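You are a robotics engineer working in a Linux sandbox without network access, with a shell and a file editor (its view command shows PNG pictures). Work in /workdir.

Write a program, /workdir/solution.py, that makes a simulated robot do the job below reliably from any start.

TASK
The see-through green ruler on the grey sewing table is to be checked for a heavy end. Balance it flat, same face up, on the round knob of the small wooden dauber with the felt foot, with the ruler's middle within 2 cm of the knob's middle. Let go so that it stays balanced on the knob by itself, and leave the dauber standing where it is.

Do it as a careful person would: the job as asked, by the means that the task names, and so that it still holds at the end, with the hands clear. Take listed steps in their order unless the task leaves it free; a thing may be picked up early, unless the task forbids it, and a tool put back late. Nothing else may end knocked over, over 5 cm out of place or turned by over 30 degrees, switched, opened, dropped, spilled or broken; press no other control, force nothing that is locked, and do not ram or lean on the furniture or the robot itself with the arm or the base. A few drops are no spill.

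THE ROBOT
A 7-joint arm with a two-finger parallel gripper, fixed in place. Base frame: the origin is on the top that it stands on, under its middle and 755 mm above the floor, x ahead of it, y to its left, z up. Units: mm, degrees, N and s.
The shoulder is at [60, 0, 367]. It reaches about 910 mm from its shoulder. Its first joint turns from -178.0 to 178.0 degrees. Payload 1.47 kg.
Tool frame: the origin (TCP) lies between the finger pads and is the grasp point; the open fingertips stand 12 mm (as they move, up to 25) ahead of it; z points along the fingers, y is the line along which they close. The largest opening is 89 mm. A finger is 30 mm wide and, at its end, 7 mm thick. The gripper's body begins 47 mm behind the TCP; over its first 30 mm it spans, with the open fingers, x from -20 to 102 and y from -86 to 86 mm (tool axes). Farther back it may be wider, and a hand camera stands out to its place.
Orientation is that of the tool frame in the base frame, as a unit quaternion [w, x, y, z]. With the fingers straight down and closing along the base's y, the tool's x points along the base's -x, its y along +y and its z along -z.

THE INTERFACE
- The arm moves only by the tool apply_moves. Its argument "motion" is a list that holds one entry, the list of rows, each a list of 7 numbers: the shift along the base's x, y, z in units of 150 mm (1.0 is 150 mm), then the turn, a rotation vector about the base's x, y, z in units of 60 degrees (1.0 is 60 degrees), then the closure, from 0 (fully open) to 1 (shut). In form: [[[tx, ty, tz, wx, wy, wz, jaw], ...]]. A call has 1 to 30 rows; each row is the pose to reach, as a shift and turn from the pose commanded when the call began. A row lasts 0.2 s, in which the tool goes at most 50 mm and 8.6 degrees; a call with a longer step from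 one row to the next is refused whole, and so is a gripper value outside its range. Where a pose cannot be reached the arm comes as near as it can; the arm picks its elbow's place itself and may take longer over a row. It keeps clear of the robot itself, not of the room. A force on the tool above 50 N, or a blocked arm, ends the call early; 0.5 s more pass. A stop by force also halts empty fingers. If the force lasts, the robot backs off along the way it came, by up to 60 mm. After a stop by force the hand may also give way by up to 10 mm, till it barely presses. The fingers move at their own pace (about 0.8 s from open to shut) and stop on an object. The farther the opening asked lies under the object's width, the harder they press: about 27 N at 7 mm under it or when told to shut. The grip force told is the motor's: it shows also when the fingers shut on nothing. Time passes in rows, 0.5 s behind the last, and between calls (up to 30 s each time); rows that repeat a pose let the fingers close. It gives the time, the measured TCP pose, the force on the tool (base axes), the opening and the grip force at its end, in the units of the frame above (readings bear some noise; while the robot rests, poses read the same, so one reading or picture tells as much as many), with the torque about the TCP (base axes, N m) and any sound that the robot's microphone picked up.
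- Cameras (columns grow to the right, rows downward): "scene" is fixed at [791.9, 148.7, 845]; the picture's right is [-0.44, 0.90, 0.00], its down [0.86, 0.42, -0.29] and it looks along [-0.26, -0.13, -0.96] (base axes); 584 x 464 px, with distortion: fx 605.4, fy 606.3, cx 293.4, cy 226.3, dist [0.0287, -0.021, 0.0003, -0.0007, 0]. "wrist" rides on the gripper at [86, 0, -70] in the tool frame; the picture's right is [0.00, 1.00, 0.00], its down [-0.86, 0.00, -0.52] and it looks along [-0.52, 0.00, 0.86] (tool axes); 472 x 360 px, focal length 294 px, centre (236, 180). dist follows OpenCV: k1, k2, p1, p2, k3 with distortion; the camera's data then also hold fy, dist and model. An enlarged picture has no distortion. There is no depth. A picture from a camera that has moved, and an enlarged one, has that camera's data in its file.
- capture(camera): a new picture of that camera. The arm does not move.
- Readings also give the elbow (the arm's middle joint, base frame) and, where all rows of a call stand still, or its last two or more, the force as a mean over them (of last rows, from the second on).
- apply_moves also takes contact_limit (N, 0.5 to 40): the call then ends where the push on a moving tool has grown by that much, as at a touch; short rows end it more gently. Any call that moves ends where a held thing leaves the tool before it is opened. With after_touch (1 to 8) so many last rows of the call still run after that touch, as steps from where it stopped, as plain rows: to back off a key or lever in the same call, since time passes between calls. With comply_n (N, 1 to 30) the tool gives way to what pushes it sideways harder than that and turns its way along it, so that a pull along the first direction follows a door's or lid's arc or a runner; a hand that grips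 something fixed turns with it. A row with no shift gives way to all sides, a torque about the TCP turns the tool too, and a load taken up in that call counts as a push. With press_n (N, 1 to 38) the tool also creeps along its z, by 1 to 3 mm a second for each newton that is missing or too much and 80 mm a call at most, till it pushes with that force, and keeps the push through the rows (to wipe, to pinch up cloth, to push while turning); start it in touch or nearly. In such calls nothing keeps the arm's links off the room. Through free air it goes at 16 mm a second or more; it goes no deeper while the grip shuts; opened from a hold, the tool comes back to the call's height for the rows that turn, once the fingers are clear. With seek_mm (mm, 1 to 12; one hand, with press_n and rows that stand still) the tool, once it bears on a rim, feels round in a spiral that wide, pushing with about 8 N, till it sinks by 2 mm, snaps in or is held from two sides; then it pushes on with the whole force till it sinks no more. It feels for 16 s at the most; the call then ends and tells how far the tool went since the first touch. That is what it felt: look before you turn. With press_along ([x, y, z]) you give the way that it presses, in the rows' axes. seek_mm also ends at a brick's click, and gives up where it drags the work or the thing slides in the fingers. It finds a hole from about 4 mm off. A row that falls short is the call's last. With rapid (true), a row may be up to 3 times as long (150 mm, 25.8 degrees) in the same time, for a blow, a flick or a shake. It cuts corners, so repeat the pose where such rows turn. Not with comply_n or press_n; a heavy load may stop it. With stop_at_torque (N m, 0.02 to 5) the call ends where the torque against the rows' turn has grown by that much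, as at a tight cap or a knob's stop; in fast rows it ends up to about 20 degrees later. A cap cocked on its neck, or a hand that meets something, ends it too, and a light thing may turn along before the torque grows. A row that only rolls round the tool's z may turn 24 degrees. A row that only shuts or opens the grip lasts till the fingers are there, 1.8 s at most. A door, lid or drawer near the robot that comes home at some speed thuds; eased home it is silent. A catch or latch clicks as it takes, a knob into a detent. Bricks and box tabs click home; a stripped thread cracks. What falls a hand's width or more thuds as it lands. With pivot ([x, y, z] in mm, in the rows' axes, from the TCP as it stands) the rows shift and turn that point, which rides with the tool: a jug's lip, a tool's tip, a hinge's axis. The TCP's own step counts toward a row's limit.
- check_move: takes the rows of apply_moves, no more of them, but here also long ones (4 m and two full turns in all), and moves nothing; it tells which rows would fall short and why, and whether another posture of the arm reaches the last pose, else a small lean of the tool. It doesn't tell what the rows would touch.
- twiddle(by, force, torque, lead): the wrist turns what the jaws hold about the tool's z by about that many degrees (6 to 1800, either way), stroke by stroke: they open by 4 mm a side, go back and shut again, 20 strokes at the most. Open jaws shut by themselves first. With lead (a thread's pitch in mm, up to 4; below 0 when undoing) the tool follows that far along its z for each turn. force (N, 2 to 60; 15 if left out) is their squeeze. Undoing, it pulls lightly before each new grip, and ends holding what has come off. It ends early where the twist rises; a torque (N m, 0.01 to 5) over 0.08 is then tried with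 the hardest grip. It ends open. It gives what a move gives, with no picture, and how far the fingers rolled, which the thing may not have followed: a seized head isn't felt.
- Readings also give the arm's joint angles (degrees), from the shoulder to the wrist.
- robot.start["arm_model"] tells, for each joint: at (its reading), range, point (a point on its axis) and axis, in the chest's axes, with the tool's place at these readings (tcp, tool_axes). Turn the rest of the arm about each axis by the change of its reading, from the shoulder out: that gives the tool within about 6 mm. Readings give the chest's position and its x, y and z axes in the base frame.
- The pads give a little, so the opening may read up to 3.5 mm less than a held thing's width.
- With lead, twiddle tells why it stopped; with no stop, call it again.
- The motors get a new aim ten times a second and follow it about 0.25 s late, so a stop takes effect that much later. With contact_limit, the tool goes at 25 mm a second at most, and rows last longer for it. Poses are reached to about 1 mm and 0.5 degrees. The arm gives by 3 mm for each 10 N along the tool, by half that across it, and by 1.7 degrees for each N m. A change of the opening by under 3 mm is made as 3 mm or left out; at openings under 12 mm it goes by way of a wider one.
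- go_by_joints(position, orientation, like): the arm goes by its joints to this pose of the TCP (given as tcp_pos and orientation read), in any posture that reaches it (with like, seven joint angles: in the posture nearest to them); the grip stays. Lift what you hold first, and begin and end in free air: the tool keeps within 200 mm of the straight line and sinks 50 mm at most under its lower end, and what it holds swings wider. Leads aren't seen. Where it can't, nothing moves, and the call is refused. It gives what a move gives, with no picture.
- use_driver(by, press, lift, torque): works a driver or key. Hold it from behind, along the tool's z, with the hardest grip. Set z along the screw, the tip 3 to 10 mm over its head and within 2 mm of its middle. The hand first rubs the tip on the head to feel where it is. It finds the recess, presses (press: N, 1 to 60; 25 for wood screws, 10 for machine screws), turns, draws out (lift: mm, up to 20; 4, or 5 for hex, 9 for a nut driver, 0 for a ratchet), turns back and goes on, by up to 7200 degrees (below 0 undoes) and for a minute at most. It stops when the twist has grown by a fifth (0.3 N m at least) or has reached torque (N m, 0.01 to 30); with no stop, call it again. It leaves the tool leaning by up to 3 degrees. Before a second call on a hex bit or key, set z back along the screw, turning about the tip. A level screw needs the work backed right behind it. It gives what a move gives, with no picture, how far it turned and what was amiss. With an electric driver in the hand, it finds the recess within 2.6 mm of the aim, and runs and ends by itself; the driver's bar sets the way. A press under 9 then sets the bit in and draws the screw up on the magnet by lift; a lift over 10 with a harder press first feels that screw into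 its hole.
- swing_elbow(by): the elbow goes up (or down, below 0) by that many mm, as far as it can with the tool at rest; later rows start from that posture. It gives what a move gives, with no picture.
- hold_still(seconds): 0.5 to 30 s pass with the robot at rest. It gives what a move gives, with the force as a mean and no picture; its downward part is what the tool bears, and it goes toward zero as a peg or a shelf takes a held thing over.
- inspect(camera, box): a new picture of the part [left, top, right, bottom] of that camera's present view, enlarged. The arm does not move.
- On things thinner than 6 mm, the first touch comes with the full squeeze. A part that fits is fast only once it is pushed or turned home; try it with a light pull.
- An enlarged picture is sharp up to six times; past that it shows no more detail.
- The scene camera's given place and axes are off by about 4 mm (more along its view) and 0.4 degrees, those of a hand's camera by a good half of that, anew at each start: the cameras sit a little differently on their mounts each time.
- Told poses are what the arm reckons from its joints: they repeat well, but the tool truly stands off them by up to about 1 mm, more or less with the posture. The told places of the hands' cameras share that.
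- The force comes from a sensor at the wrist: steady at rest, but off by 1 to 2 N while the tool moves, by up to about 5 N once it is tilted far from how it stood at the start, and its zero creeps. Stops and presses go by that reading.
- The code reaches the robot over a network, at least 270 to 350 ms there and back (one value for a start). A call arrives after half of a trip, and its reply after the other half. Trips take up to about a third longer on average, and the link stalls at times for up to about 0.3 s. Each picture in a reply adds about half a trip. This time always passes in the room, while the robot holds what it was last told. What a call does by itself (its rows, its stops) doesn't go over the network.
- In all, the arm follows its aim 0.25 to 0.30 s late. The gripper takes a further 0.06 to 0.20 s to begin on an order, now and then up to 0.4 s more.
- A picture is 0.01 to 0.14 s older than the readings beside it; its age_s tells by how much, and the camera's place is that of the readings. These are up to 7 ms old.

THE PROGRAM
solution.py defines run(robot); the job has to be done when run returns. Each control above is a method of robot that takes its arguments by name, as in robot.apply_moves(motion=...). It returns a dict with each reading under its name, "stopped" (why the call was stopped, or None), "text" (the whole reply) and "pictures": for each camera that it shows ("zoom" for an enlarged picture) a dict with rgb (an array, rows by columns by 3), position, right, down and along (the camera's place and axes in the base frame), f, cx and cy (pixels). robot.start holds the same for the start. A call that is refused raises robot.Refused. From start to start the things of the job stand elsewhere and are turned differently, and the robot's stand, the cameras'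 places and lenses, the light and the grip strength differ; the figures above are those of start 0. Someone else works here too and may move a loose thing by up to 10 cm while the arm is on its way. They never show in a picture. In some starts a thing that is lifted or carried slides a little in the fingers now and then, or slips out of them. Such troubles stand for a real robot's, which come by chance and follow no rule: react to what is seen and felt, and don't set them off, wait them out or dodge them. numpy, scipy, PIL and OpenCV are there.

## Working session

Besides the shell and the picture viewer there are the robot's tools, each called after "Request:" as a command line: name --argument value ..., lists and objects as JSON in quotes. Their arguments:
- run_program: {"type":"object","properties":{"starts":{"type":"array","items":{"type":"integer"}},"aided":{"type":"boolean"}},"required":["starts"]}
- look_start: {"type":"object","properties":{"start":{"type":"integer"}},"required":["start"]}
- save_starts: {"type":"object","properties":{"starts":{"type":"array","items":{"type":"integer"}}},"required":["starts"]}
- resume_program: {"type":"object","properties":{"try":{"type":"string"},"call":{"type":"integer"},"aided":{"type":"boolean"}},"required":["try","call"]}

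Start 0 reads:
t: 0.0
tcp_pos: [491.5, -120.9, 265.1]
orientation: [0.001, 0.0, 1.0, 0.0]
wrist_force: [0.0, 0.0, 0.0]
ft_torque: [0.0, 0.0, 0.0]
gripper_width: 88.7
finger_force: 0.0
joint angles: [-15.3, 0.2, -0.3, 127.5, 0.0, 52.3, 164.4]
elbow: [111.1, -14.0, 660.0]
chest position: [-0.0, 0.1, 367.0]
chest axes: [[1.0, -0.0002, 0.0], [0.0002, 1.0, 0.0], [0.0, 0.0, 1.0]]
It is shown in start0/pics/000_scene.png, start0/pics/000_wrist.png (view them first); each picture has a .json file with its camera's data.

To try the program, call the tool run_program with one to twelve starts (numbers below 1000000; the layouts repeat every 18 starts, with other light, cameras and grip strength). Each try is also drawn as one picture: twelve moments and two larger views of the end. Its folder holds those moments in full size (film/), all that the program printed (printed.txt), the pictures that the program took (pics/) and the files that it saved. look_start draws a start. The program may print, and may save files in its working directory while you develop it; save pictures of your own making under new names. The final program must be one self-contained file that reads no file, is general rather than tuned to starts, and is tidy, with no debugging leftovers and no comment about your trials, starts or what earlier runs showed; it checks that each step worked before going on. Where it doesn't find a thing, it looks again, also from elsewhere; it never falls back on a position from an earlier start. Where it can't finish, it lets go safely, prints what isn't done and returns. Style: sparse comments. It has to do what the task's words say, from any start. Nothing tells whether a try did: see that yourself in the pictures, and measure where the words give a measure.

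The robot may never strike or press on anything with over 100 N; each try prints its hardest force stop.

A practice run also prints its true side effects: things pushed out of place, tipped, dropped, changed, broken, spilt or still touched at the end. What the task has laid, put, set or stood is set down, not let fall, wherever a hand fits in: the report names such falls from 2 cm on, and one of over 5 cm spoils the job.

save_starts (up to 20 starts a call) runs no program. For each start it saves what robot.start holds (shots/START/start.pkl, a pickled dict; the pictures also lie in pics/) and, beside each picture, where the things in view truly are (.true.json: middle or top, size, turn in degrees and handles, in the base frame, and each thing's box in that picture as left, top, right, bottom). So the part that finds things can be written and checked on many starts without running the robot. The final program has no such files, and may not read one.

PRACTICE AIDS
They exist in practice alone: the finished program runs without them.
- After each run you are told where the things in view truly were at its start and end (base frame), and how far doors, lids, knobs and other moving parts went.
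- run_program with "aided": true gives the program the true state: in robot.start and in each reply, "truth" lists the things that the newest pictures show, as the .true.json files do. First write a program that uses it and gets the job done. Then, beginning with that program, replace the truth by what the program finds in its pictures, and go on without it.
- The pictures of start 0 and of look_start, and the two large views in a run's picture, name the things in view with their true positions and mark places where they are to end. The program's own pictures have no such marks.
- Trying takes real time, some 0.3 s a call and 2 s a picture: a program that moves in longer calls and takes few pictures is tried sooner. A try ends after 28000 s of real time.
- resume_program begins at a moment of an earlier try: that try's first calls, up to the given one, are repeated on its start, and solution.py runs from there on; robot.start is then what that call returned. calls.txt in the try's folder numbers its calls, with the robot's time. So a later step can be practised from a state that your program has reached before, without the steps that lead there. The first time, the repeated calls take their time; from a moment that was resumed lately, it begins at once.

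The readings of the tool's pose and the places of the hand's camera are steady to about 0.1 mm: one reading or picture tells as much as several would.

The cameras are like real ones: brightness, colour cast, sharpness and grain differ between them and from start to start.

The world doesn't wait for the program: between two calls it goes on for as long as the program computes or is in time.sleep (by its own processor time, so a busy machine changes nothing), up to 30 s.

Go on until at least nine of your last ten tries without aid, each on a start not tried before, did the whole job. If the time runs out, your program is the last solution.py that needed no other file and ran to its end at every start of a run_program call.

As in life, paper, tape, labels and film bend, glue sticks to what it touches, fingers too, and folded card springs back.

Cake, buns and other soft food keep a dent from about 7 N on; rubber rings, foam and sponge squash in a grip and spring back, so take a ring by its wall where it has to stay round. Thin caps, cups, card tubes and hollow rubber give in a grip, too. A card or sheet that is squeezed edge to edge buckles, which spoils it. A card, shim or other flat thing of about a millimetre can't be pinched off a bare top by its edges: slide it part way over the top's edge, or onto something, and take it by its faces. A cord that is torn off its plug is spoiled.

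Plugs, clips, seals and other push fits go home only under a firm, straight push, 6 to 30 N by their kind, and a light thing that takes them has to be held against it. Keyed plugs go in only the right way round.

```bash
cd /workdir; ls -laR . | head -50; cat start0/pics/*.json; nproc; python3 -V
```

```text
.:
total 16
drwxr-xr-x  4 agent agent 4096 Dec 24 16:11 .
drwxr-xr-x 22 root  root  4096 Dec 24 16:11 ..
drwxr-xr-x  2 agent agent 4096 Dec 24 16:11 pics
drwxr-xr-x  3 agent agent 4096 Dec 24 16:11 start0

./pics:
total 8
drwxr-xr-x 2 agent agent 4096 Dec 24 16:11 .
drwxr-xr-x 4 agent agent 4096 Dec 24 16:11 ..

./start0:
total 12
drwxr-xr-x 3 agent agent 4096 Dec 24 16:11 .
drwxr-xr-x 4 agent agent 4096 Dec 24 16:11 ..
drwxr-xr-x 2 agent agent 4096 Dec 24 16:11 pics

./start0/pics:
total 632
drwxr-xr-x 2 agent agent   4096 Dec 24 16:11 .
drwxr-xr-x 3 agent agent   4096 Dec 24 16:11 ..
-rw-r--r-- 1 agent agent    272 Jan  1  1970 000_scene.json
-rw-r--r-- 1 agent agent 401752 Jan  1  1970 000_scene.png
-rw-r--r-- 1 agent agent    193 Jan  1  1970 000_wrist.json
-rw-r--r-- 1 agent agent 224421 Jan  1  1970 000_wrist.png
{"position": [791.9, 148.7, 845.0], "right": [-0.4424, 0.8968, 0.0], "down": [0.8579, 0.4233, -0.2912], "along": [-0.2611, -0.1288, -0.9567], "f": 605.4, "cx": 293.4, "cy": 226.3, "fy": 606.3, "dist": [0.0287, -0.021, 0.0003, -0.0007, 0], "model": "radial", "age_s": 0.08}{"position": [405.7, -120.2, 336.3], "right": [-0.0006, 1.0, 0.0003], "down": [0.8556, 0.0004, 0.5175], "along": [0.5175, 0.0005, -0.8556], "f": 294.4, "cx": 236.0, "cy": 180.0, "age_s": 0.024}2
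Python 3.13.15
```

View /workdir/start0/pics/000_scene.png

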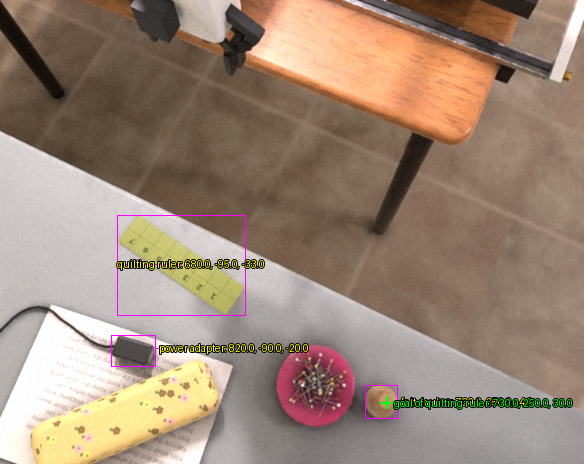

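View /workdir/start0/pics/000_wrist.png

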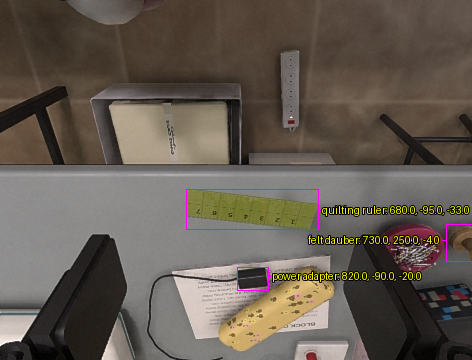

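Request:
save_starts --starts '[0,1,2,3,4,5,6,7,8,9,10,11,12,13,14,15,16,17]'

```text
shots/0: start.pkl, pics/000_scene.true.json, pics/000_wrist.true.json
shots/1: start.pkl, pics/000_scene.true.json, pics/000_wrist.true.json
shots/2: start.pkl, pics/000_scene.true.json, pics/000_wrist.true.json
shots/3: start.pkl, pics/000_scene.true.json, pics/000_wrist.true.json
shots/4: start.pkl, pics/000_scene.true.json, pics/000_wrist.true.json
shots/5: start.pkl, pics/000_scene.true.json, pics/000_wrist.true.json
shots/6: start.pkl, pics/000_scene.true.json, pics/000_wrist.true.json
shots/7: start.pkl, pics/000_scene.true.json, pics/000_wrist.true.json
shots/8: start.pkl, pics/000_scene.true.json, pics/000_wrist.true.json
shots/9: start.pkl, pics/000_scene.true.json, pics/000_wrist.true.json
shots/10: start.pkl, pics/000_scene.true.json, pics/000_wrist.true.json
shots/11: start.pkl, pics/000_scene.true.json, pics/000_wrist.true.json
shots/12: start.pkl, pics/000_scene.true.json, pics/000_wrist.true.json
shots/13: start.pkl, pics/000_scene.true.json, pics/000_wrist.true.json
shots/14: start.pkl, pics/000_scene.true.json, pics/000_wrist.true.json
shots/15: start.pkl, pics/000_scene.true.json, pics/000_wrist.true.json
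shots/16: start.pkl, pics/000_scene.true.json, pics/000_wrist.true.json
shots/17: start.pkl, pics/000_scene.true.json, pics/000_wrist.true.json
```

```bash
cd /workdir; ls -R shots | head -30; cat shots/0/pics/*.true.json
```

```text
shots:
0
1
10
11
12
13
14
15
16
17
2
3
4
5
6
7
8
9

shots/0:
pics
start.pkl

shots/0/pics:
000_scene.json
000_scene.png
000_scene.true.json
000_wrist.json
000_wrist.png
{"time_s": 0.0, "things": [{"name": "quilting ruler", "centre": [680.0, -95.0, -33.0], "size": [200.0, 50.0, 4.0], "yaw": -98.0, "tilt": 0, "foot_top_z": [-35.0, -31.0], "box": [117, 215, 245, 315]}, {"name": "felt dauber", "centre": [730.0, 250.0, -4.0], "size": [44.0, 44.0, 62.0], "yaw": -90.0, "tilt": 0, "foot_top_z": [-35.0, 27.0], "box": [365, 385, 397, 418]}, {"name": "power adapter", "centre": [820.0, -90.0, -20.0], "size": [52.0, 30.0, 22.0], "yaw": -80.0, "tilt": 0, "foot_top_z": [-31.0, -9.0], "box": [111, 335, 155, 366]}]}{"time_s": 0.0, "things": [{"name": "quilting ruler", "centre": [680.0, -95.0, -33.0], "size": [200.0, 50.0, 4.0], "yaw": -98.0, "tilt": 0, "foot_top_z": [-35.0, -31.0], "box": [186, 189, 318, 229]}, {"name": "felt dauber", "centre": [730.0, 250.0, -4.0], "size": [44.0, 44.0, 62.0], "yaw": -90.0, "tilt": 0, "foot_top_z": [-35.0, 27.0], "box": [446, 224, 472, 261]}, {"name": "power adapter", "centre": [820.0, -90.0, -20.0], "size": [52.0, 30.0, 22.0], "yaw": -80.0, "tilt": 0, "foot_top_z": [-31.0, -9.0], "box": [237, 267, 268, 290]}]}
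```

```bash
cd /workdir; cat > show.py <<'E'
import pickle, json, numpy as np, cv2
for s in range(18):
    d=pickle.load(open(f'shots/{s}/start.pkl','rb'))
    if s==0:
        for k,v in d.items():
            if k!='pictures': print(k,v)
        print({c:{k:(v if k!='rgb' else v.shape) for k,v in p.items()} for c,p in d['pictures'].items()})
    print(s,d['tcp_pos'],d['orientation'],d['pictures']['scene']['position'],d['pictures']['scene']['along'], d['pictures']['scene']['rgb'].shape,d['pictures']['wrist']['rgb'].shape,d['pictures']['wrist']['f'])
    seen={}
    for c in ('scene','wrist'):
        for t in json.load(open(f'shots/{s}/pics/000_{c}.true.json'))['things']:
            seen.setdefault(t['name'],[t,[]])[1].append(c)
    for n,(t,c) in seen.items(): print('    ',n,t['centre'],t['size'],t['yaw'],t['foot_top_z'],c)
for k in range(3):
    ims=[cv2.resize(cv2.imread(f'shots/{s}/pics/000_scene.png'),(584,464)) for s in range(6*k,6*k+6)]
    cv2.imwrite(f'm_scene{k}.png',np.vstack([np.hstack(ims[:3]),np.hstack(ims[3:])]))
    ims=[cv2.resize(cv2.imread(f'shots/{s}/pics/000_wrist.png'),(472,360)) for s in range(6*k,6*k+6)]
    cv2.imwrite(f'm_wrist{k}.png',np.vstack([np.hstack(ims[:3]),np.hstack(ims[3:])]))
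E
python3 show.py
```

```text
stopped None
text t: 0.0
tcp_pos: [491.5, -120.9, 265.1]
orientation: [0.001, 0.0, 1.0, 0.0]
wrist_force: [0.0, 0.0, 0.0]
ft_torque: [0.0, 0.0, 0.0]
gripper_width: 88.7
finger_force: 0.0
joint angles: [-15.3, 0.2, -0.3, 127.5, 0.0, 52.3, 164.4]
elbow: [111.1, -14.0, 660.0]
chest position: [-0.0, 0.1, 367.0]
chest axes: [[1.0, -0.0002, 0.0], [0.0002, 1.0, 0.0], [0.0, 0.0, 1.0]]
t 0.0
tcp_pos [491.5, -120.9, 265.1]
orientation [0.001, 0.0, 1.0, 0.0]
wrist_force [0.0, 0.0, 0.0]
ft_torque [0.0, 0.0, 0.0]
gripper_width 88.7
finger_force 0.0
joint angles [-15.3, 0.2, -0.3, 127.5, 0.0, 52.3, 164.4]
elbow [111.1, -14.0, 660.0]
chest position [-0.0, 0.1, 367.0]
chest axes [[1.0, -0.0002, 0.0], [0.0002, 1.0, 0.0], [0.0, 0.0, 1.0]]
arm_model {'at': [-15.29, 0.18, -0.33, 127.5, 0.02, 52.26, 164.39], 'range': [[-175.0, 175.0], [-116.0, 118.0], [-175.0, 175.0], [-3.0, 181.0], [-175.0, 175.0], [-95.0, 178.0], [-175.0, 175.0]], 'point': [[60.0, 0.0, 0.0], [60.0, 0.0, 0.0], [60.9, -0.2, 293.0], [111.4, -14.4, 292.9], [418.1, -100.1, 144.9], [418.1, -100.1, 144.9], [491.4, -120.6, 48.0]], 'axis': [[0.0, 0.0, 1.0], [0.2637, 0.9646, 0.0], [0.003, -0.0008, 1.0], [0.2692, 0.9631, 0.0], [0.7623, -0.2131, -0.6112], [0.2694, 0.963, 0.0002], [0.0011, -0.0001, -1.0]], 'slides': [False, False, False, False, False, False, False], 'tcp': [491.6, -120.6, -101.8], 'tool_axes': [[-1.0, 0.0002, -0.0011], [0.0002, 1.0, -0.0001], [0.0011, -0.0001, -1.0]]}
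{'scene': {'position': array([791.9, 148.7, 845. ]), 'right': array([-0.4424,  0.8968,  0.    ]), 'down': array([ 0.8579,  0.4233, -0.2912]), 'along': array([-0.2611, -0.1288, -0.9567]), 'f': 605.4, 'cx': 293.4, 'cy': 226.3, 'fy': 606.3, 'dist': array([ 0.0287, -0.021 ,  0.0003, -0.0007,  0.    ]), 'model': 'radial', 'age_s': 0.08, 'rgb': (464, 584, 3)}, 'wrist': {'position': array([ 405.7, -120.2,  336.3]), 'right': array([-6.e-04,  1.e+00,  3.e-04]), 'down': array([8.556e-01, 4.000e-04, 5.175e-01]), 'along': array([ 5.175e-01,  5.000e-04, -8.556e-01]), 'f': 294.4, 'cx': 236.0, 'cy': 180.0, 'age_s': 0.024, 'rgb': (360, 472, 3)}}
0 [491.5, -120.9, 265.1] [0.001, 0.0, 1.0, 0.0] [791.9 148.7 845. ] [-0.2611 -0.1288 -0.9567] (464, 584, 3) (360, 472, 3) 294.4
     quilting ruler [680.0, -95.0, -33.0] [200.0, 50.0, 4.0] -98.0 [-35.0, -31.0] ['scene', 'wrist']
     felt dauber [730.0, 250.0, -4.0] [44.0, 44.0, 62.0] -90.0 [-35.0, 27.0] ['scene', 'wrist']
     power adapter [820.0, -90.0, -20.0] [52.0, 30.0, 22.0] -80.0 [-31.0, -9.0] ['scene', 'wrist']
1 [338.2, 357.2, 265.4] [-0.001, 0.001, 1.0, 0.0] [805.1  25.9 904. ] [-0.3251  0.0954 -0.9409] (464, 584, 3) (360, 472, 3) 294.4
     quilting ruler [716.0, -84.0, -33.0] [200.0, 50.0, 4.0] -98.0 [-35.0, -31.0] ['scene', 'wrist']
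     felt dauber [730.0, 250.0, -4.0] [44.0, 44.0, 62.0] -90.0 [-35.0, 27.0] ['scene', 'wrist']
2 [516.9, 134.0, 253.5] [0.001, 0.0, 1.0, 0.0] [ 797.9 -114.9  796.7] [-0.2386  0.2367 -0.9418] (464, 584, 3) (360, 472, 3) 294.4
     quilting ruler [652.0, -31.0, -33.0] [200.0, 50.0, 4.0] -98.0 [-35.0, -31.0] ['scene', 'wrist']
     felt dauber [730.0, 250.0, -4.0] [44.0, 44.0, 62.0] -90.0 [-35.0, 27.0] ['scene', 'wrist']
     magnetic pin dish [750.0, 160.0, -22.0] [104.0, 104.0, 26.0] -90.0 [-35.0, -9.0] ['scene', 'wrist']
3 [513.0, -149.5, 211.7] [0.001, 0.0, 1.0, 0.0] [819.9 178.9 810.6] [-0.3294 -0.1462 -0.9328] (464, 584, 3) (360, 472, 3) 294.4
     quilting ruler [643.0, -22.0, -33.0] [200.0, 50.0, 4.0] -98.0 [-35.0, -31.0] ['scene', 'wrist']
     felt dauber [730.0, 250.0, -4.0] [44.0, 44.0, 62.0] -90.0 [-35.0, 27.0] ['scene', 'wrist']
     power adapter [820.0, -90.0, -20.0] [52.0, 30.0, 22.0] -80.0 [-31.0, -9.0] ['scene', 'wrist']
4 [484.5, 223.9, 236.5] [0.0, 0.0, 1.0, -0.001] [765.6  93.2 848.6] [-0.1863 -0.0127 -0.9824] (464, 584, 3) (360, 472, 3) 294.4
     quilting ruler [733.0, -36.0, -33.0] [200.0, 50.0, 4.0] -98.0 [-35.0, -31.0] ['scene', 'wrist']
     felt dauber [780.0, 250.0, -4.0] [44.0, 44.0, 62.0] -90.0 [-35.0, 27.0] ['scene', 'wrist']
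     magnetic pin dish [800.0, 160.0, -22.0] [104.0, 104.0, 26.0] -90.0 [-35.0, -9.0] ['scene', 'wrist']
5 [402.2, 321.6, 196.5] [0.0, 0.0, 1.0, 0.0] [807.3 -17.1 874.1] [-0.2758  0.1469 -0.9499] (464, 584, 3) (360, 472, 3) 294.4
     quilting ruler [692.0, -90.0, -33.0] [200.0, 50.0, 4.0] -98.0 [-35.0, -31.0] ['scene', 'wrist']
     felt dauber [780.0, 250.0, -4.0] [44.0, 44.0, 62.0] -90.0 [-35.0, 27.0] ['scene', 'wrist']
6 [481.0, -208.5, 207.9] [-0.002, -0.002, 1.0, -0.001] [876.7 -15.2 881.5] [-0.3116  0.0646 -0.948 ] (464, 584, 3) (360, 472, 3) 294.4
     quilting ruler [727.0, -194.0, -33.0] [200.0, 50.0, 4.0] -98.0 [-35.0, -31.0] ['scene', 'wrist']
     felt dauber [730.0, 250.0, -4.0] [44.0, 44.0, 62.0] -90.0 [-35.0, 27.0] ['scene', 'wrist']Traceback (most recent call last):
  File "/workdir/show.py", line 13, in <module>
    for n,(t,c) in seen.items(): print('    ',n,t['centre'],t['size'],t['yaw'],t['foot_top_z'],c)
                                                            ~^^^^^^^^
KeyError: 'size'
```

```bash
cd /workdir; sed -i "s/print('    ',n,t\['centre'\],t\['size'\],t\['yaw'\],t\['foot_top_z'\],c)/print('    ',n,t.get('centre'),t.get('size'),t.get('yaw'),t.get('foot_top_z'),c, t if 'size' not in t else '')/" show.py; python3 show.py | tail -n +62
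```

```text
     felt dauber [730.0, 250.0, -4.0] [44.0, 44.0, 62.0] -90.0 [-35.0, 27.0] ['scene', 'wrist'] 
     magnetic pin dish [750.0, 160.0, -22.0] [104.0, 104.0, 26.0] -90.0 [-35.0, -9.0] ['scene', 'wrist'] 
     power adapter [820.0, -90.0, -20.0] [52.0, 30.0, 22.0] -80.0 [-31.0, -9.0] ['scene', 'wrist'] 
     rolled floral fabric [900.0, -50.0, -10.0] [250.0, 75.0, 42.0] -42.0 [-31.0, 11.0] ['scene', 'wrist'] 
     pattern booklet [900.0, -80.0, -33.0] [280.0, 210.0, 4.0] -82.0 [-35.0, -31.0] ['scene', 'wrist'] 
9 [482.0, -229.5, 247.8] [0.0, 0.0, 1.0, 0.0] [845.8 181.5 875.3] [-0.3065 -0.2118 -0.928 ] (464, 584, 3) (360, 472, 3) 294.4
     quilting ruler [713.0, -227.0, -33.0] [200.0, 50.0, 4.0] -98.0 [-35.0, -31.0] ['scene', 'wrist'] 
     felt dauber [730.0, 250.0, -4.0] [44.0, 44.0, 62.0] -90.0 [-35.0, 27.0] ['scene', 'wrist'] 
     quilting frame top carriage [100.0, -354.0, 196.0] None None None ['scene', 'wrist'] {'name': 'quilting frame top carriage', 'centre': [100.0, -354.0, 196.0], 'handles': [[-246.0, -198.0, 397.0], [-239.0, -488.0, 391.0]], 'moves': 'slides', 'axis': [-1.0, -0.04, 0.0], 'now': 0.0, 'shut_open': [0.0, 240.0], 'box': [131, -14, 332, 78]}
10 [487.5, 217.8, 229.3] [0.0, 0.0, 1.0, 0.0] [795.8  73.6 839.5] [-0.2937  0.0162 -0.9557] (464, 584, 3) (360, 472, 3) 294.4
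     quilting ruler [666.0, -76.0, -33.0] [200.0, 50.0, 4.0] -98.0 [-35.0, -31.0] ['scene', 'wrist'] 
     felt dauber [730.0, 250.0, -4.0] [44.0, 44.0, 62.0] -90.0 [-35.0, 27.0] ['scene', 'wrist'] 
     magnetic pin dish [750.0, 160.0, -22.0] [104.0, 104.0, 26.0] -90.0 [-35.0, -9.0] ['scene', 'wrist'] 
11 [422.8, -311.6, 198.3] [0.0, 0.0, 1.0, 0.0] [879.3  55.3 855.6] [-0.3745 -0.055  -0.9256] (464, 584, 3) (360, 472, 3) 294.4
     quilting ruler [690.0, -50.0, -33.0] [200.0, 50.0, 4.0] -98.0 [-35.0, -31.0] ['scene', 'wrist'] 
     felt dauber [730.0, 250.0, -4.0] [44.0, 44.0, 62.0] -90.0 [-35.0, 27.0] ['scene', 'wrist'] 
     quilting frame back left machine clamp [243.0, -250.0, 154.0] None None None ['scene', 'wrist'] {'name': 'quilting frame back left machine clamp', 'centre': [243.0, -250.0, 154.0], 'handles': [[243.0, -249.0, 157.0]], 'moves': 'slides', 'axis': [0.04, -1.0, 0.0], 'now': 0.0, 'shut_open': [0.0, 50.0], 'box': [141, -14, 149, -9]}
     quilting frame top carriage [100.0, -354.0, 196.0] None None None ['scene', 'wrist'] {'name': 'quilting frame top carriage', 'centre': [100.0, -354.0, 196.0], 'handles': [[-246.0, -198.0, 397.0], [-239.0, -488.0, 391.0]], 'moves': 'slides', 'axis': [-1.0, -0.04, 0.0], 'now': 0.0, 'shut_open': [0.0, 240.0], 'box': [-11, -14, 191, 94]}
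12 [581.7, 268.7, 178.6] [0.0, 0.001, 1.0, 0.0] [843.7 -37.6 812.7] [-0.3232  0.1607 -0.9326] (464, 584, 3) (360, 472, 3) 294.4
     quilting ruler [654.0, -68.0, -33.0] [200.0, 50.0, 4.0] -98.0 [-35.0, -31.0] ['scene', 'wrist'] 
     felt dauber [730.0, 250.0, -4.0] [44.0, 44.0, 62.0] -90.0 [-35.0, 27.0] ['scene', 'wrist'] 
     magnetic pin dish [750.0, 160.0, -22.0] [104.0, 104.0, 26.0] -90.0 [-35.0, -9.0] ['scene', 'wrist'] 
     thread spool [920.0, 200.0, 58.0] [29.0, 28.0, 46.0] 25.0 [35.0, 81.0] ['scene', 'wrist'] 
     clip tin [910.0, 250.0, 0.0] [140.0, 100.0, 70.0] -78.0 [-35.0, 35.0] ['scene', 'wrist'] 
     open tin of leather balm [850.0, 500.0, -26.0] [100.0, 95.0, 18.0] -90.0 [-35.0, -17.0] ['scene', 'wrist'] 
13 [519.4, -123.7, 212.2] [0.0, -0.001, 1.0, -0.001] [838.3  62.7 866.2] [-0.2459 -0.0146 -0.9692] (464, 584, 3) (360, 472, 3) 294.4
     quilting ruler [731.0, -126.0, -33.0] [200.0, 50.0, 4.0] -98.0 [-35.0, -31.0] ['scene', 'wrist'] 
     felt dauber [780.0, 250.0, -4.0] [44.0, 44.0, 62.0] -90.0 [-35.0, 27.0] ['scene', 'wrist'] 
     power adapter [870.0, -90.0, -20.0] [52.0, 30.0, 22.0] -80.0 [-31.0, -9.0] ['scene', 'wrist'] 
     quilting frame top carriage [150.0, -354.0, 196.0] None None None ['scene', 'wrist'] {'name': 'quilting frame top carriage', 'centre': [150.0, -354.0, 196.0], 'handles': [[-196.0, -198.0, 397.0], [-189.0, -488.0, 391.0]], 'moves': 'slides', 'axis': [-1.0, -0.04, 0.0], 'now': 0.0, 'shut_open': [0.0, 240.0], 'box': [-11, -14, 68, 57]}
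14 [499.2, -190.3, 178.1] [0.0, 0.0, 1.0, 0.0] [589.1 127.  875.3] [-0.0085 -0.0849 -0.9964] (464, 584, 3) (360, 472, 3) 294.4
     quilting ruler [661.0, -107.0, -33.0] [200.0, 50.0, 4.0] -98.0 [-35.0, -31.0] ['scene', 'wrist'] 
     felt dauber [730.0, 250.0, -4.0] [44.0, 44.0, 62.0] -90.0 [-35.0, 27.0] ['scene', 'wrist'] 
     power adapter [820.0, -90.0, -20.0] [52.0, 30.0, 22.0] -80.0 [-31.0, -9.0] ['scene', 'wrist'] 
     quilting frame top carriage [100.0, -354.0, 196.0] None None None ['scene', 'wrist'] {'name': 'quilting frame top carriage', 'centre': [100.0, -354.0, 196.0], 'handles': [[-246.0, -198.0, 397.0], [-239.0, -488.0, 391.0]], 'moves': 'slides', 'axis': [-1.0, -0.04, 0.0], 'now': 0.0, 'shut_open': [0.0, 240.0], 'box': [406, -14, 597, 46]}
15 [501.3, -184.0, 245.3] [0.0, 0.0, 1.0, 0.0] [762.8 270.9 805.4] [-0.2383 -0.332  -0.9127] (464, 584, 3) (360, 472, 3) 294.4
     quilting ruler [711.0, -95.0, -33.0] [200.0, 50.0, 4.0] -98.0 [-35.0, -31.0] ['scene', 'wrist'] 
     felt dauber [730.0, 200.0, -4.0] [44.0, 44.0, 62.0] -90.0 [-35.0, 27.0] ['scene', 'wrist'] 
     power adapter [820.0, -140.0, -20.0] [52.0, 30.0, 22.0] -80.0 [-31.0, -9.0] ['scene', 'wrist'] 
16 [487.3, -218.8, 249.4] [0.0, 0.001, 1.0, 0.0] [902.4  32.7 841.9] [-0.358   0.0094 -0.9337] (464, 584, 3) (360, 472, 3) 294.4
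     quilting ruler [728.0, -43.0, -33.0] [200.0, 50.0, 4.0] -98.0 [-35.0, -31.0] ['scene', 'wrist'] 
     felt dauber [780.0, 250.0, -4.0] [44.0, 44.0, 62.0] -90.0 [-35.0, 27.0] ['scene', 'wrist'] 
     quilting frame back left machine clamp [293.0, -250.0, 154.0] None None None ['scene', 'wrist'] {'name': 'quilting frame back left machine clamp', 'centre': [293.0, -250.0, 154.0], 'handles': [[293.0, -249.0, 157.0]], 'moves': 'slides', 'axis': [0.04, -1.0, 0.0], 'now': 0.0, 'shut_open': [0.0, 50.0], 'box': [72, -13, 79, -3]}
     quilting frame top carriage [150.0, -354.0, 196.0] None None None ['scene', 'wrist'] {'name': 'quilting frame top carriage', 'centre': [150.0, -354.0, 196.0], 'handles': [[-196.0, -198.0, 397.0], [-189.0, -488.0, 391.0]], 'moves': 'slides', 'axis': [-1.0, -0.04, 0.0], 'now': 0.0, 'shut_open': [0.0, 240.0], 'box': [-11, -14, 141, 112]}
17 [504.7, -176.5, 180.1] [0.001, -0.001, 1.0, -0.001] [828.   75.9 900.1] [-0.2436 -0.0801 -0.9666] (464, 584, 3) (360, 472, 3) 294.4
     quilting ruler [685.0, -247.0, -33.0] [200.0, 50.0, 4.0] -98.0 [-35.0, -31.0] ['scene', 'wrist'] 
     felt dauber [730.0, 250.0, -4.0] [44.0, 44.0, 62.0] -90.0 [-35.0, 27.0] ['scene', 'wrist'] 
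     power adapter [820.0, -90.0, -20.0] [52.0, 30.0, 22.0] -80.0 [-31.0, -9.0] ['scene', 'wrist'] 
     quilting frame top carriage [100.0, -354.0, 196.0] None None None ['scene', 'wrist'] {'name': 'quilting frame top carriage', 'centre': [100.0, -354.0, 196.0], 'handles': [[-246.0, -198.0, 397.0], [-239.0, -488.0, 391.0]], 'moves': 'slides', 'axis': [-1.0, -0.04, 0.0], 'now': 0.0, 'shut_open': [0.0, 240.0], 'box': [26, -14, 232, 48]}
```

View /workdir/m_scene0.png

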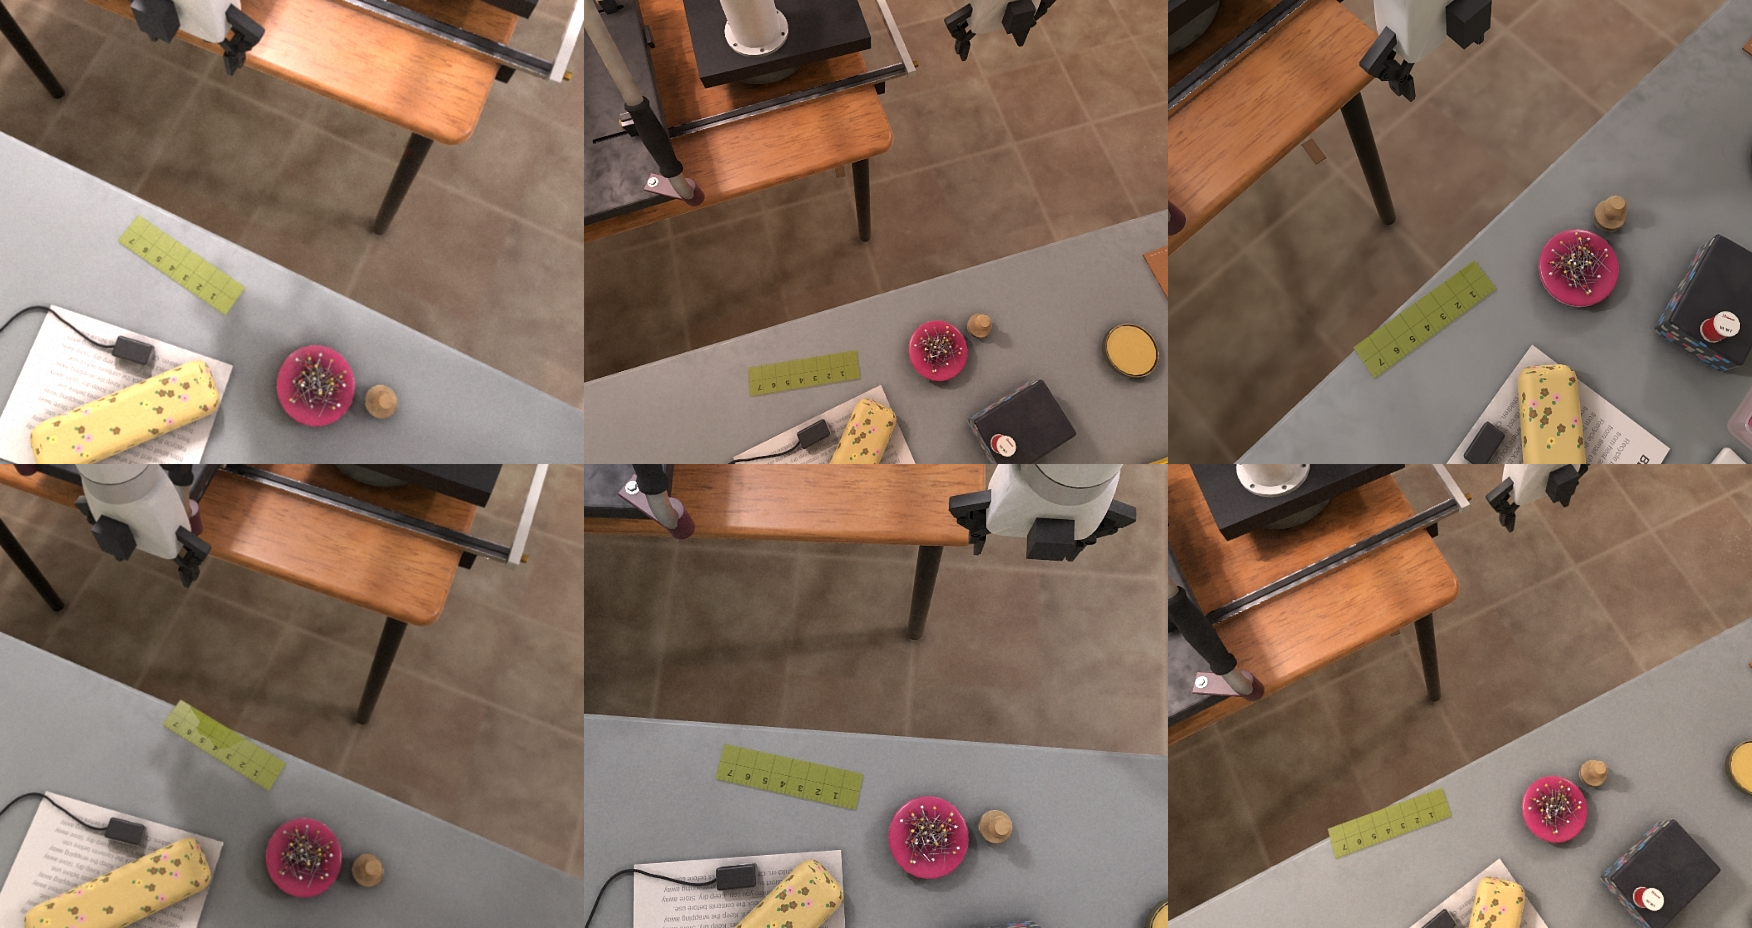

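View /workdir/m_scene1.png

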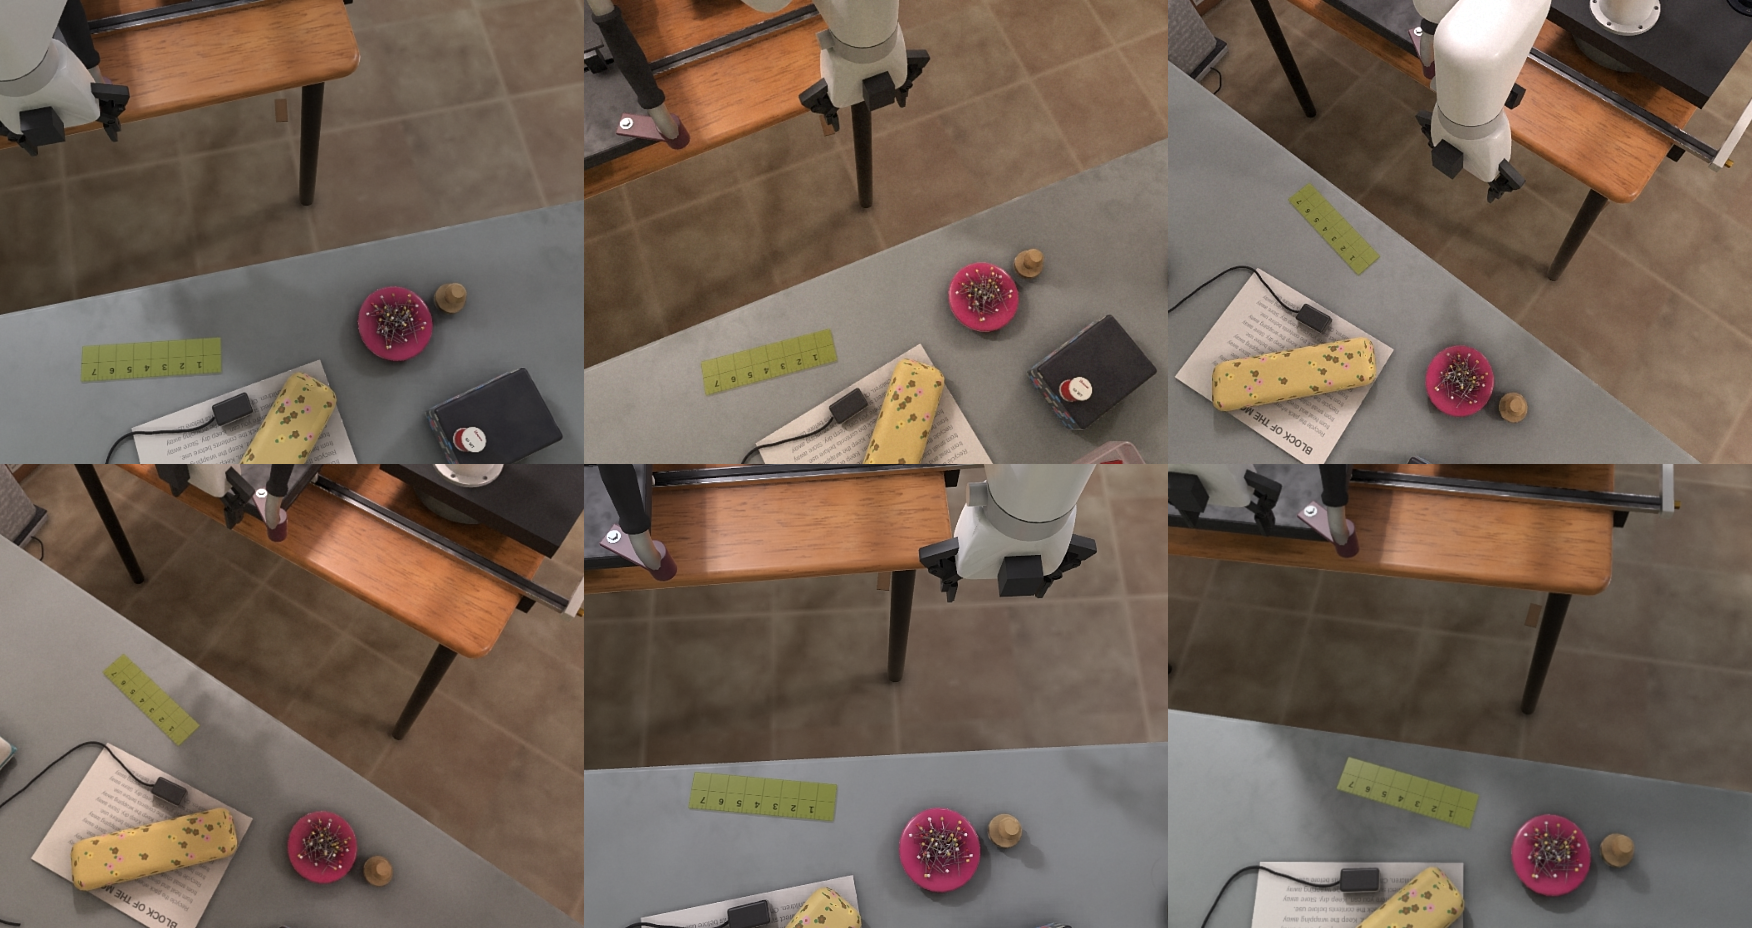

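View /workdir/m_scene2.png

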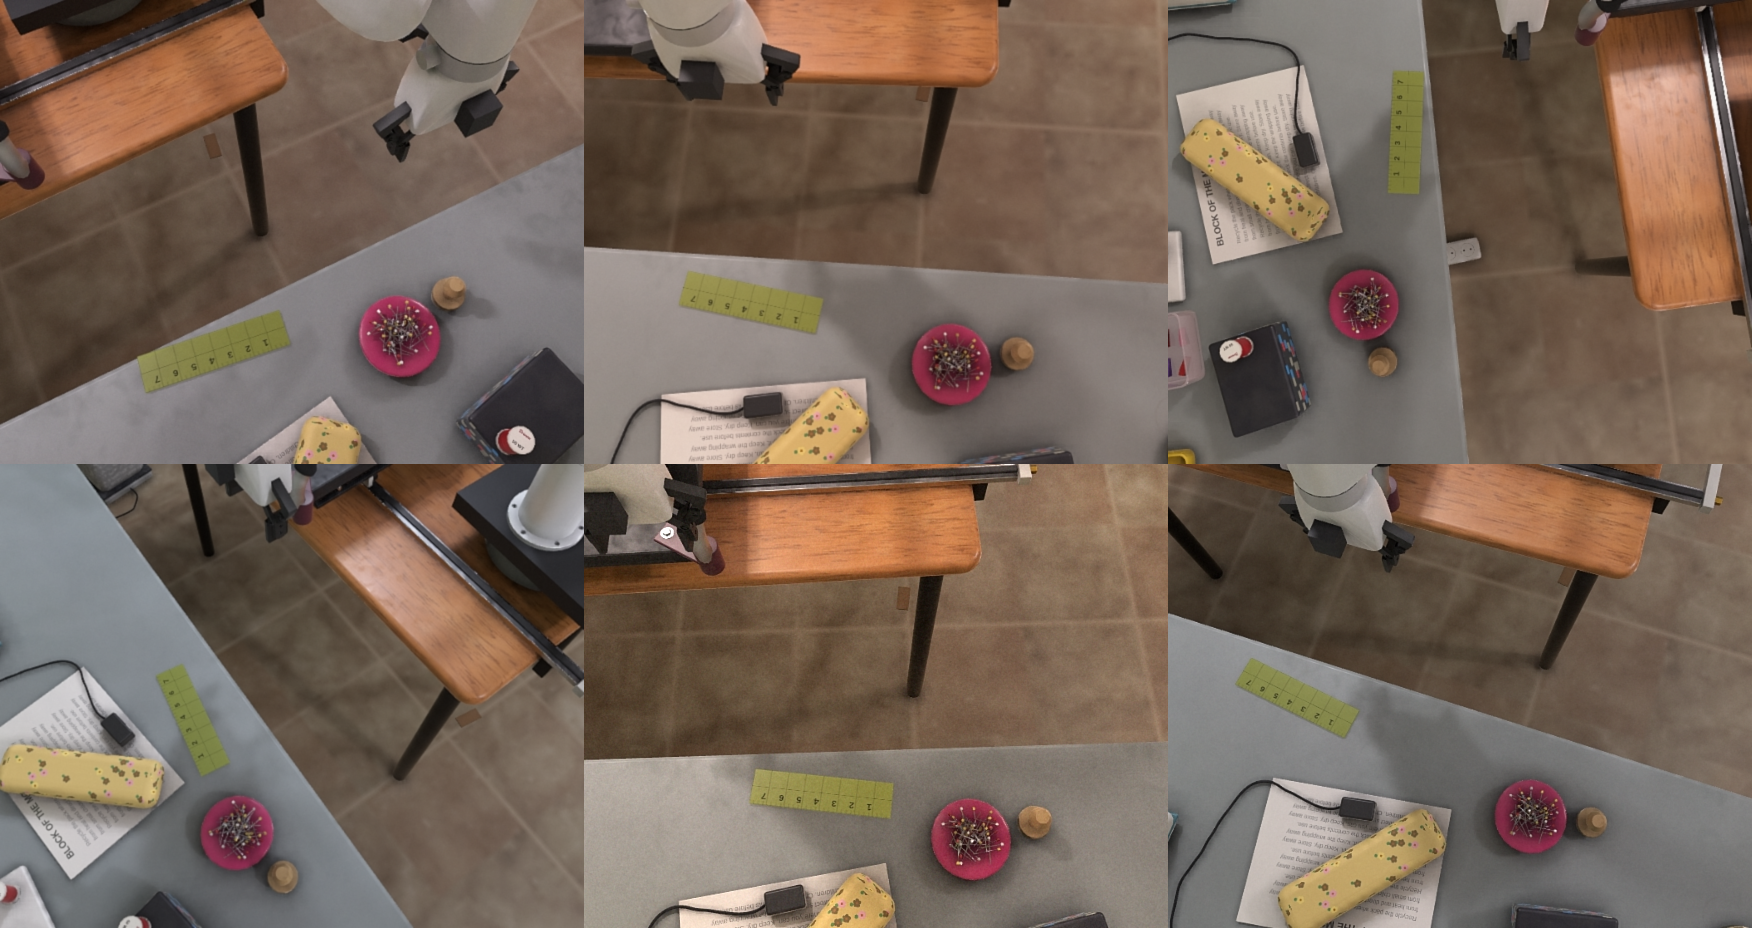

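```bash
cd /workdir; cat > solution.py <<'E'
import numpy as np, cv2, pickle
from scipy.spatial.transform import Rotation as Rot

def quat_to_rot(q):
    return Rot.from_quat([q[1], q[2], q[3], q[0]])

def down(yaw, pitch=0):
    return Rot.from_euler('z', yaw, degrees=True) * Rot.from_euler('y', 180 + pitch, degrees=True)

class Arm:
    def __init__(s, robot):
        s.r = robot; s.last = robot.start
        s.p = np.array(robot.start['tcp_pos'], float); s.R = quat_to_rot(robot.start['orientation']); s.jaw = 0.0
    def go(s, p=None, R=None, jaw=None, step=35, hold=0, **kw):
        p = s.p if p is None else np.array(p, float); R = s.R if R is None else R
        jaw = s.jaw if jaw is None else jaw
        d = p - s.p; w = (R * s.R.inv()).as_rotvec(degrees=True)
        n = int(max(1, np.ceil(np.linalg.norm(d) / step), np.ceil(np.linalg.norm(w) / 7)))
        rows = [[*(d * k / n / 150), *(w * k / n / 60), jaw] for k in range(1, n + 1)]
        rows += [rows[-1]] * hold
        s.last = s.r.apply_moves(motion=[[[float(x) for x in r] for r in rows]], **kw)
        s.p, s.R, s.jaw = p, R, jaw
        if s.last['stopped']:
            s.p = np.array(s.last['tcp_pos'])
        print('>>', np.round(p, 1), jaw, s.last['text'].replace('\n', ' | '), list(s.last.get('pictures', {})))
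        return s.last

def run(robot):
    T = {t['name']: t for t in robot.start['truth']} if isinstance(robot.start['truth'], list) else robot.start['truth']
    print(T)
    a = Arm(robot)
    rc = np.array(T['quilting ruler']['centre']); dc = np.array(T['felt dauber']['centre'])
    a.go([dc[0] - 60, dc[1], 150], down(0))
    a.go([dc[0] - 40, dc[1], 70], down(0))
    robot.capture(camera='wrist')
    robot.inspect(camera='wrist', box=[156, 120, 316, 300])
    a.go([dc[0] - 60, dc[1], 80], down(0, -40))
    robot.capture(camera='wrist')
    robot.inspect(camera='wrist', box=[156, 180, 316, 360])
    a.go([dc[0] - 60, dc[1], 150], down(0))
    a.go([rc[0], rc[1], 100], down(82))
    robot.capture(camera='wrist')
    robot.capture(camera='scene')
    a.go([rc[0], rc[1], 20], down(82))
    robot.capture(camera='wrist')
    for j in (0.3, 0.4, 0.5):
        a.go(jaw=j, hold=3)
    a.go(jaw=0.3, hold=3)
    for k in range(3):
        print(robot.hold_still(seconds=2)['text'])
    a.go([rc[0], rc[1], -5])
    a.go([rc[0], rc[1], -20], step=1, contact_limit=3)
    print(robot.hold_still(seconds=1)['text'])
    robot.capture(camera='wrist')
    a.go(a.p + [0, 0, 30])
E
```

```text
(no output)
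```

Request:
run_program --starts '[0]' --aided true

```text
start 0: the program ran to its end; ended at 44 s after 25 calls; force stops 0; side effects: none; picture: runs/002_start0/film.png
truly, at the start (base frame, mm): quilting ruler middle [680.0, -95.0, -33.0], turned -98.0 degrees; felt dauber middle [730.0, 250.0, -4.0], turned -90.0 degrees; power adapter middle [820.0, -90.0, -20.0], turned -80.0 degrees
truly, at the end (base frame, mm): quilting ruler middle [680.0, -95.0, -33.0], turned -98.0 degrees; felt dauber middle [730.0, 250.0, -4.0], turned -90.0 degrees; power adapter middle [820.0, -90.0, -20.0], turned -80.0 degrees; pattern booklet middle [900.0, -80.0, -33.0], turned -82.0 degrees; rolled floral fabric middle [900.0, -50.0, -10.0], turned -42.0 degrees; magnetic pin dish middle [750.0, 160.0, -22.0], turned -90.0 degrees; adapter lead middle [962.0, -242.0, -32.0]; thread spool middle [920.0, 200.0, 58.0], turned 25.0 degrees; thread spool middle [1060.0, 45.0, 2.0], turned 175.0 degrees; clip tin middle [910.0, 250.0, 0.0], turned -78.0 degrees; thread stand middle [1075.0, 70.0, 120.0], turned -90.0 degrees
lbow: [334.1, 114.1, 390.0]
chest position: [-0.0, 0.1, 367.0]
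chest axes: [[1.0, 0.0, 0.0], [0.0, 1.0, 0.0], [0.0, 0.0, 1.0]]
t: 36.0
tcp_pos: [679.6, -94.5, 20.3]
orientation: [0.0, -0.656, 0.755, -0.001]
wrist_force: [-0.2, -0.4, -0.3]
mean force: [-0.22, -0.45, -0.33]
ft_torque: [0.05, -0.04, 0.01]
gripper_width: 61.9
finger_force: 0.0
joint angles: [31.6, 80.8, -62.6, 79.0, 74.5, 65.4, 56.3]
elbow: [334.1, 114.1, 390.0]
chest position: [-0.0, 0.1, 367.0]
chest axes: [[1.0, 0.0, 0.0], [0.0, 1.0, 0.0], [0.0, 0.0, 1.0]]
>> [680. -95.  -5.] 0.3 t: 37.1 | tcp_pos: [680.2, -95.1, -4.2] | orientation: [0.0, -0.656, 0.755, -0.001] | wrist_force: [-0.4, -0.4, -0.3] | ft_torque: [0.06, -0.06, 0.0] | gripper_width: 61.9 | finger_force: 0.0 | joint angles: [30.2, 82.9, -60.7, 77.0, 75.2, 63.5, 56.6] | elbow: [337.1, 108.0, 377.8] | joints allow a turn about the tool's z of: [120.0, -240.0] | chest position: [-0.0, 0.1, 367.0] | chest axes: [[1.0, 0.0, 0.0], [0.0, 1.0, 0.0], [0.0, 0.0, 1.0]] []
>> [680. -95. -20.] 0.3 t: 40.4 | tcp_pos: [680.5, -95.0, -13.8] | orientation: [0.0, -0.656, 0.755, 0.0] | wrist_force: [-0.3, -0.2, 0.3] | ft_torque: [0.02, -0.03, 0.0] | gripper_width: 61.9 | finger_force: 0.4 | joint angles: [29.6, 83.8, -59.9, 76.1, 75.4, 62.7, 56.8] | elbow: [337.9, 106.0, 372.1] | joints allow a turn about the tool's z of: [120.0, -240.0] | chest position: [-0.0, 0.1, 367.0] | chest axes: [[1.0, 0.0, 0.0], [0.0, 1.0, 0.0], [0.0, 0.0, 1.0]] | stopped in row 12: the force on the tool changed by as much as was asked; the commanded pose now lies on the row's line, as far along as the tool got []
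t: 42.3
tcp_pos: [680.5, -95.0, -13.8]
orientation: [0.0, -0.656, 0.755, -0.001]
wrist_force: [-0.1, 0.0, 0.1]
mean force: [-0.21, -0.09, 0.15]
ft_torque: [0.01, 0.0, 0.0]
gripper_width: 61.9
finger_force: 0.0
joint angles: [29.6, 83.8, -59.9, 76.1, 75.4, 62.7, 56.8]
elbow: [338.1, 106.0, 373.0]
chest position: [-0.0, 0.1, 367.0]
chest axes: [[1.0, 0.0, 0.0], [0.0, 1.0, 0.0], [0.0, 0.0, 1.0]]
>> [680.5 -95.   16.2] 0.3 t: 44.0 | tcp_pos: [680.2, -94.5, 16.7] | orientation: [0.0, -0.656, 0.755, -0.001] | wrist_force: [-0.3, -0.3, -0.5] | ft_torque: [0.04, -0.04, -0.01] | gripper_width: 61.9 | finger_force: 0.1 | joint angles: [30.9, 80.3, -61.2, 78.7, 73.4, 64.2, 56.6] | elbow: [335.1, 111.1, 391.9] | joints allow a turn about the tool's z of: [120.0, -240.0] | chest position: [-0.0, 0.1, 367.0] | chest axes: [[1.0, 0.0, 0.0], [0.0, 1.0, 0.0], [0.0, 0.0, 1.0]] []
```

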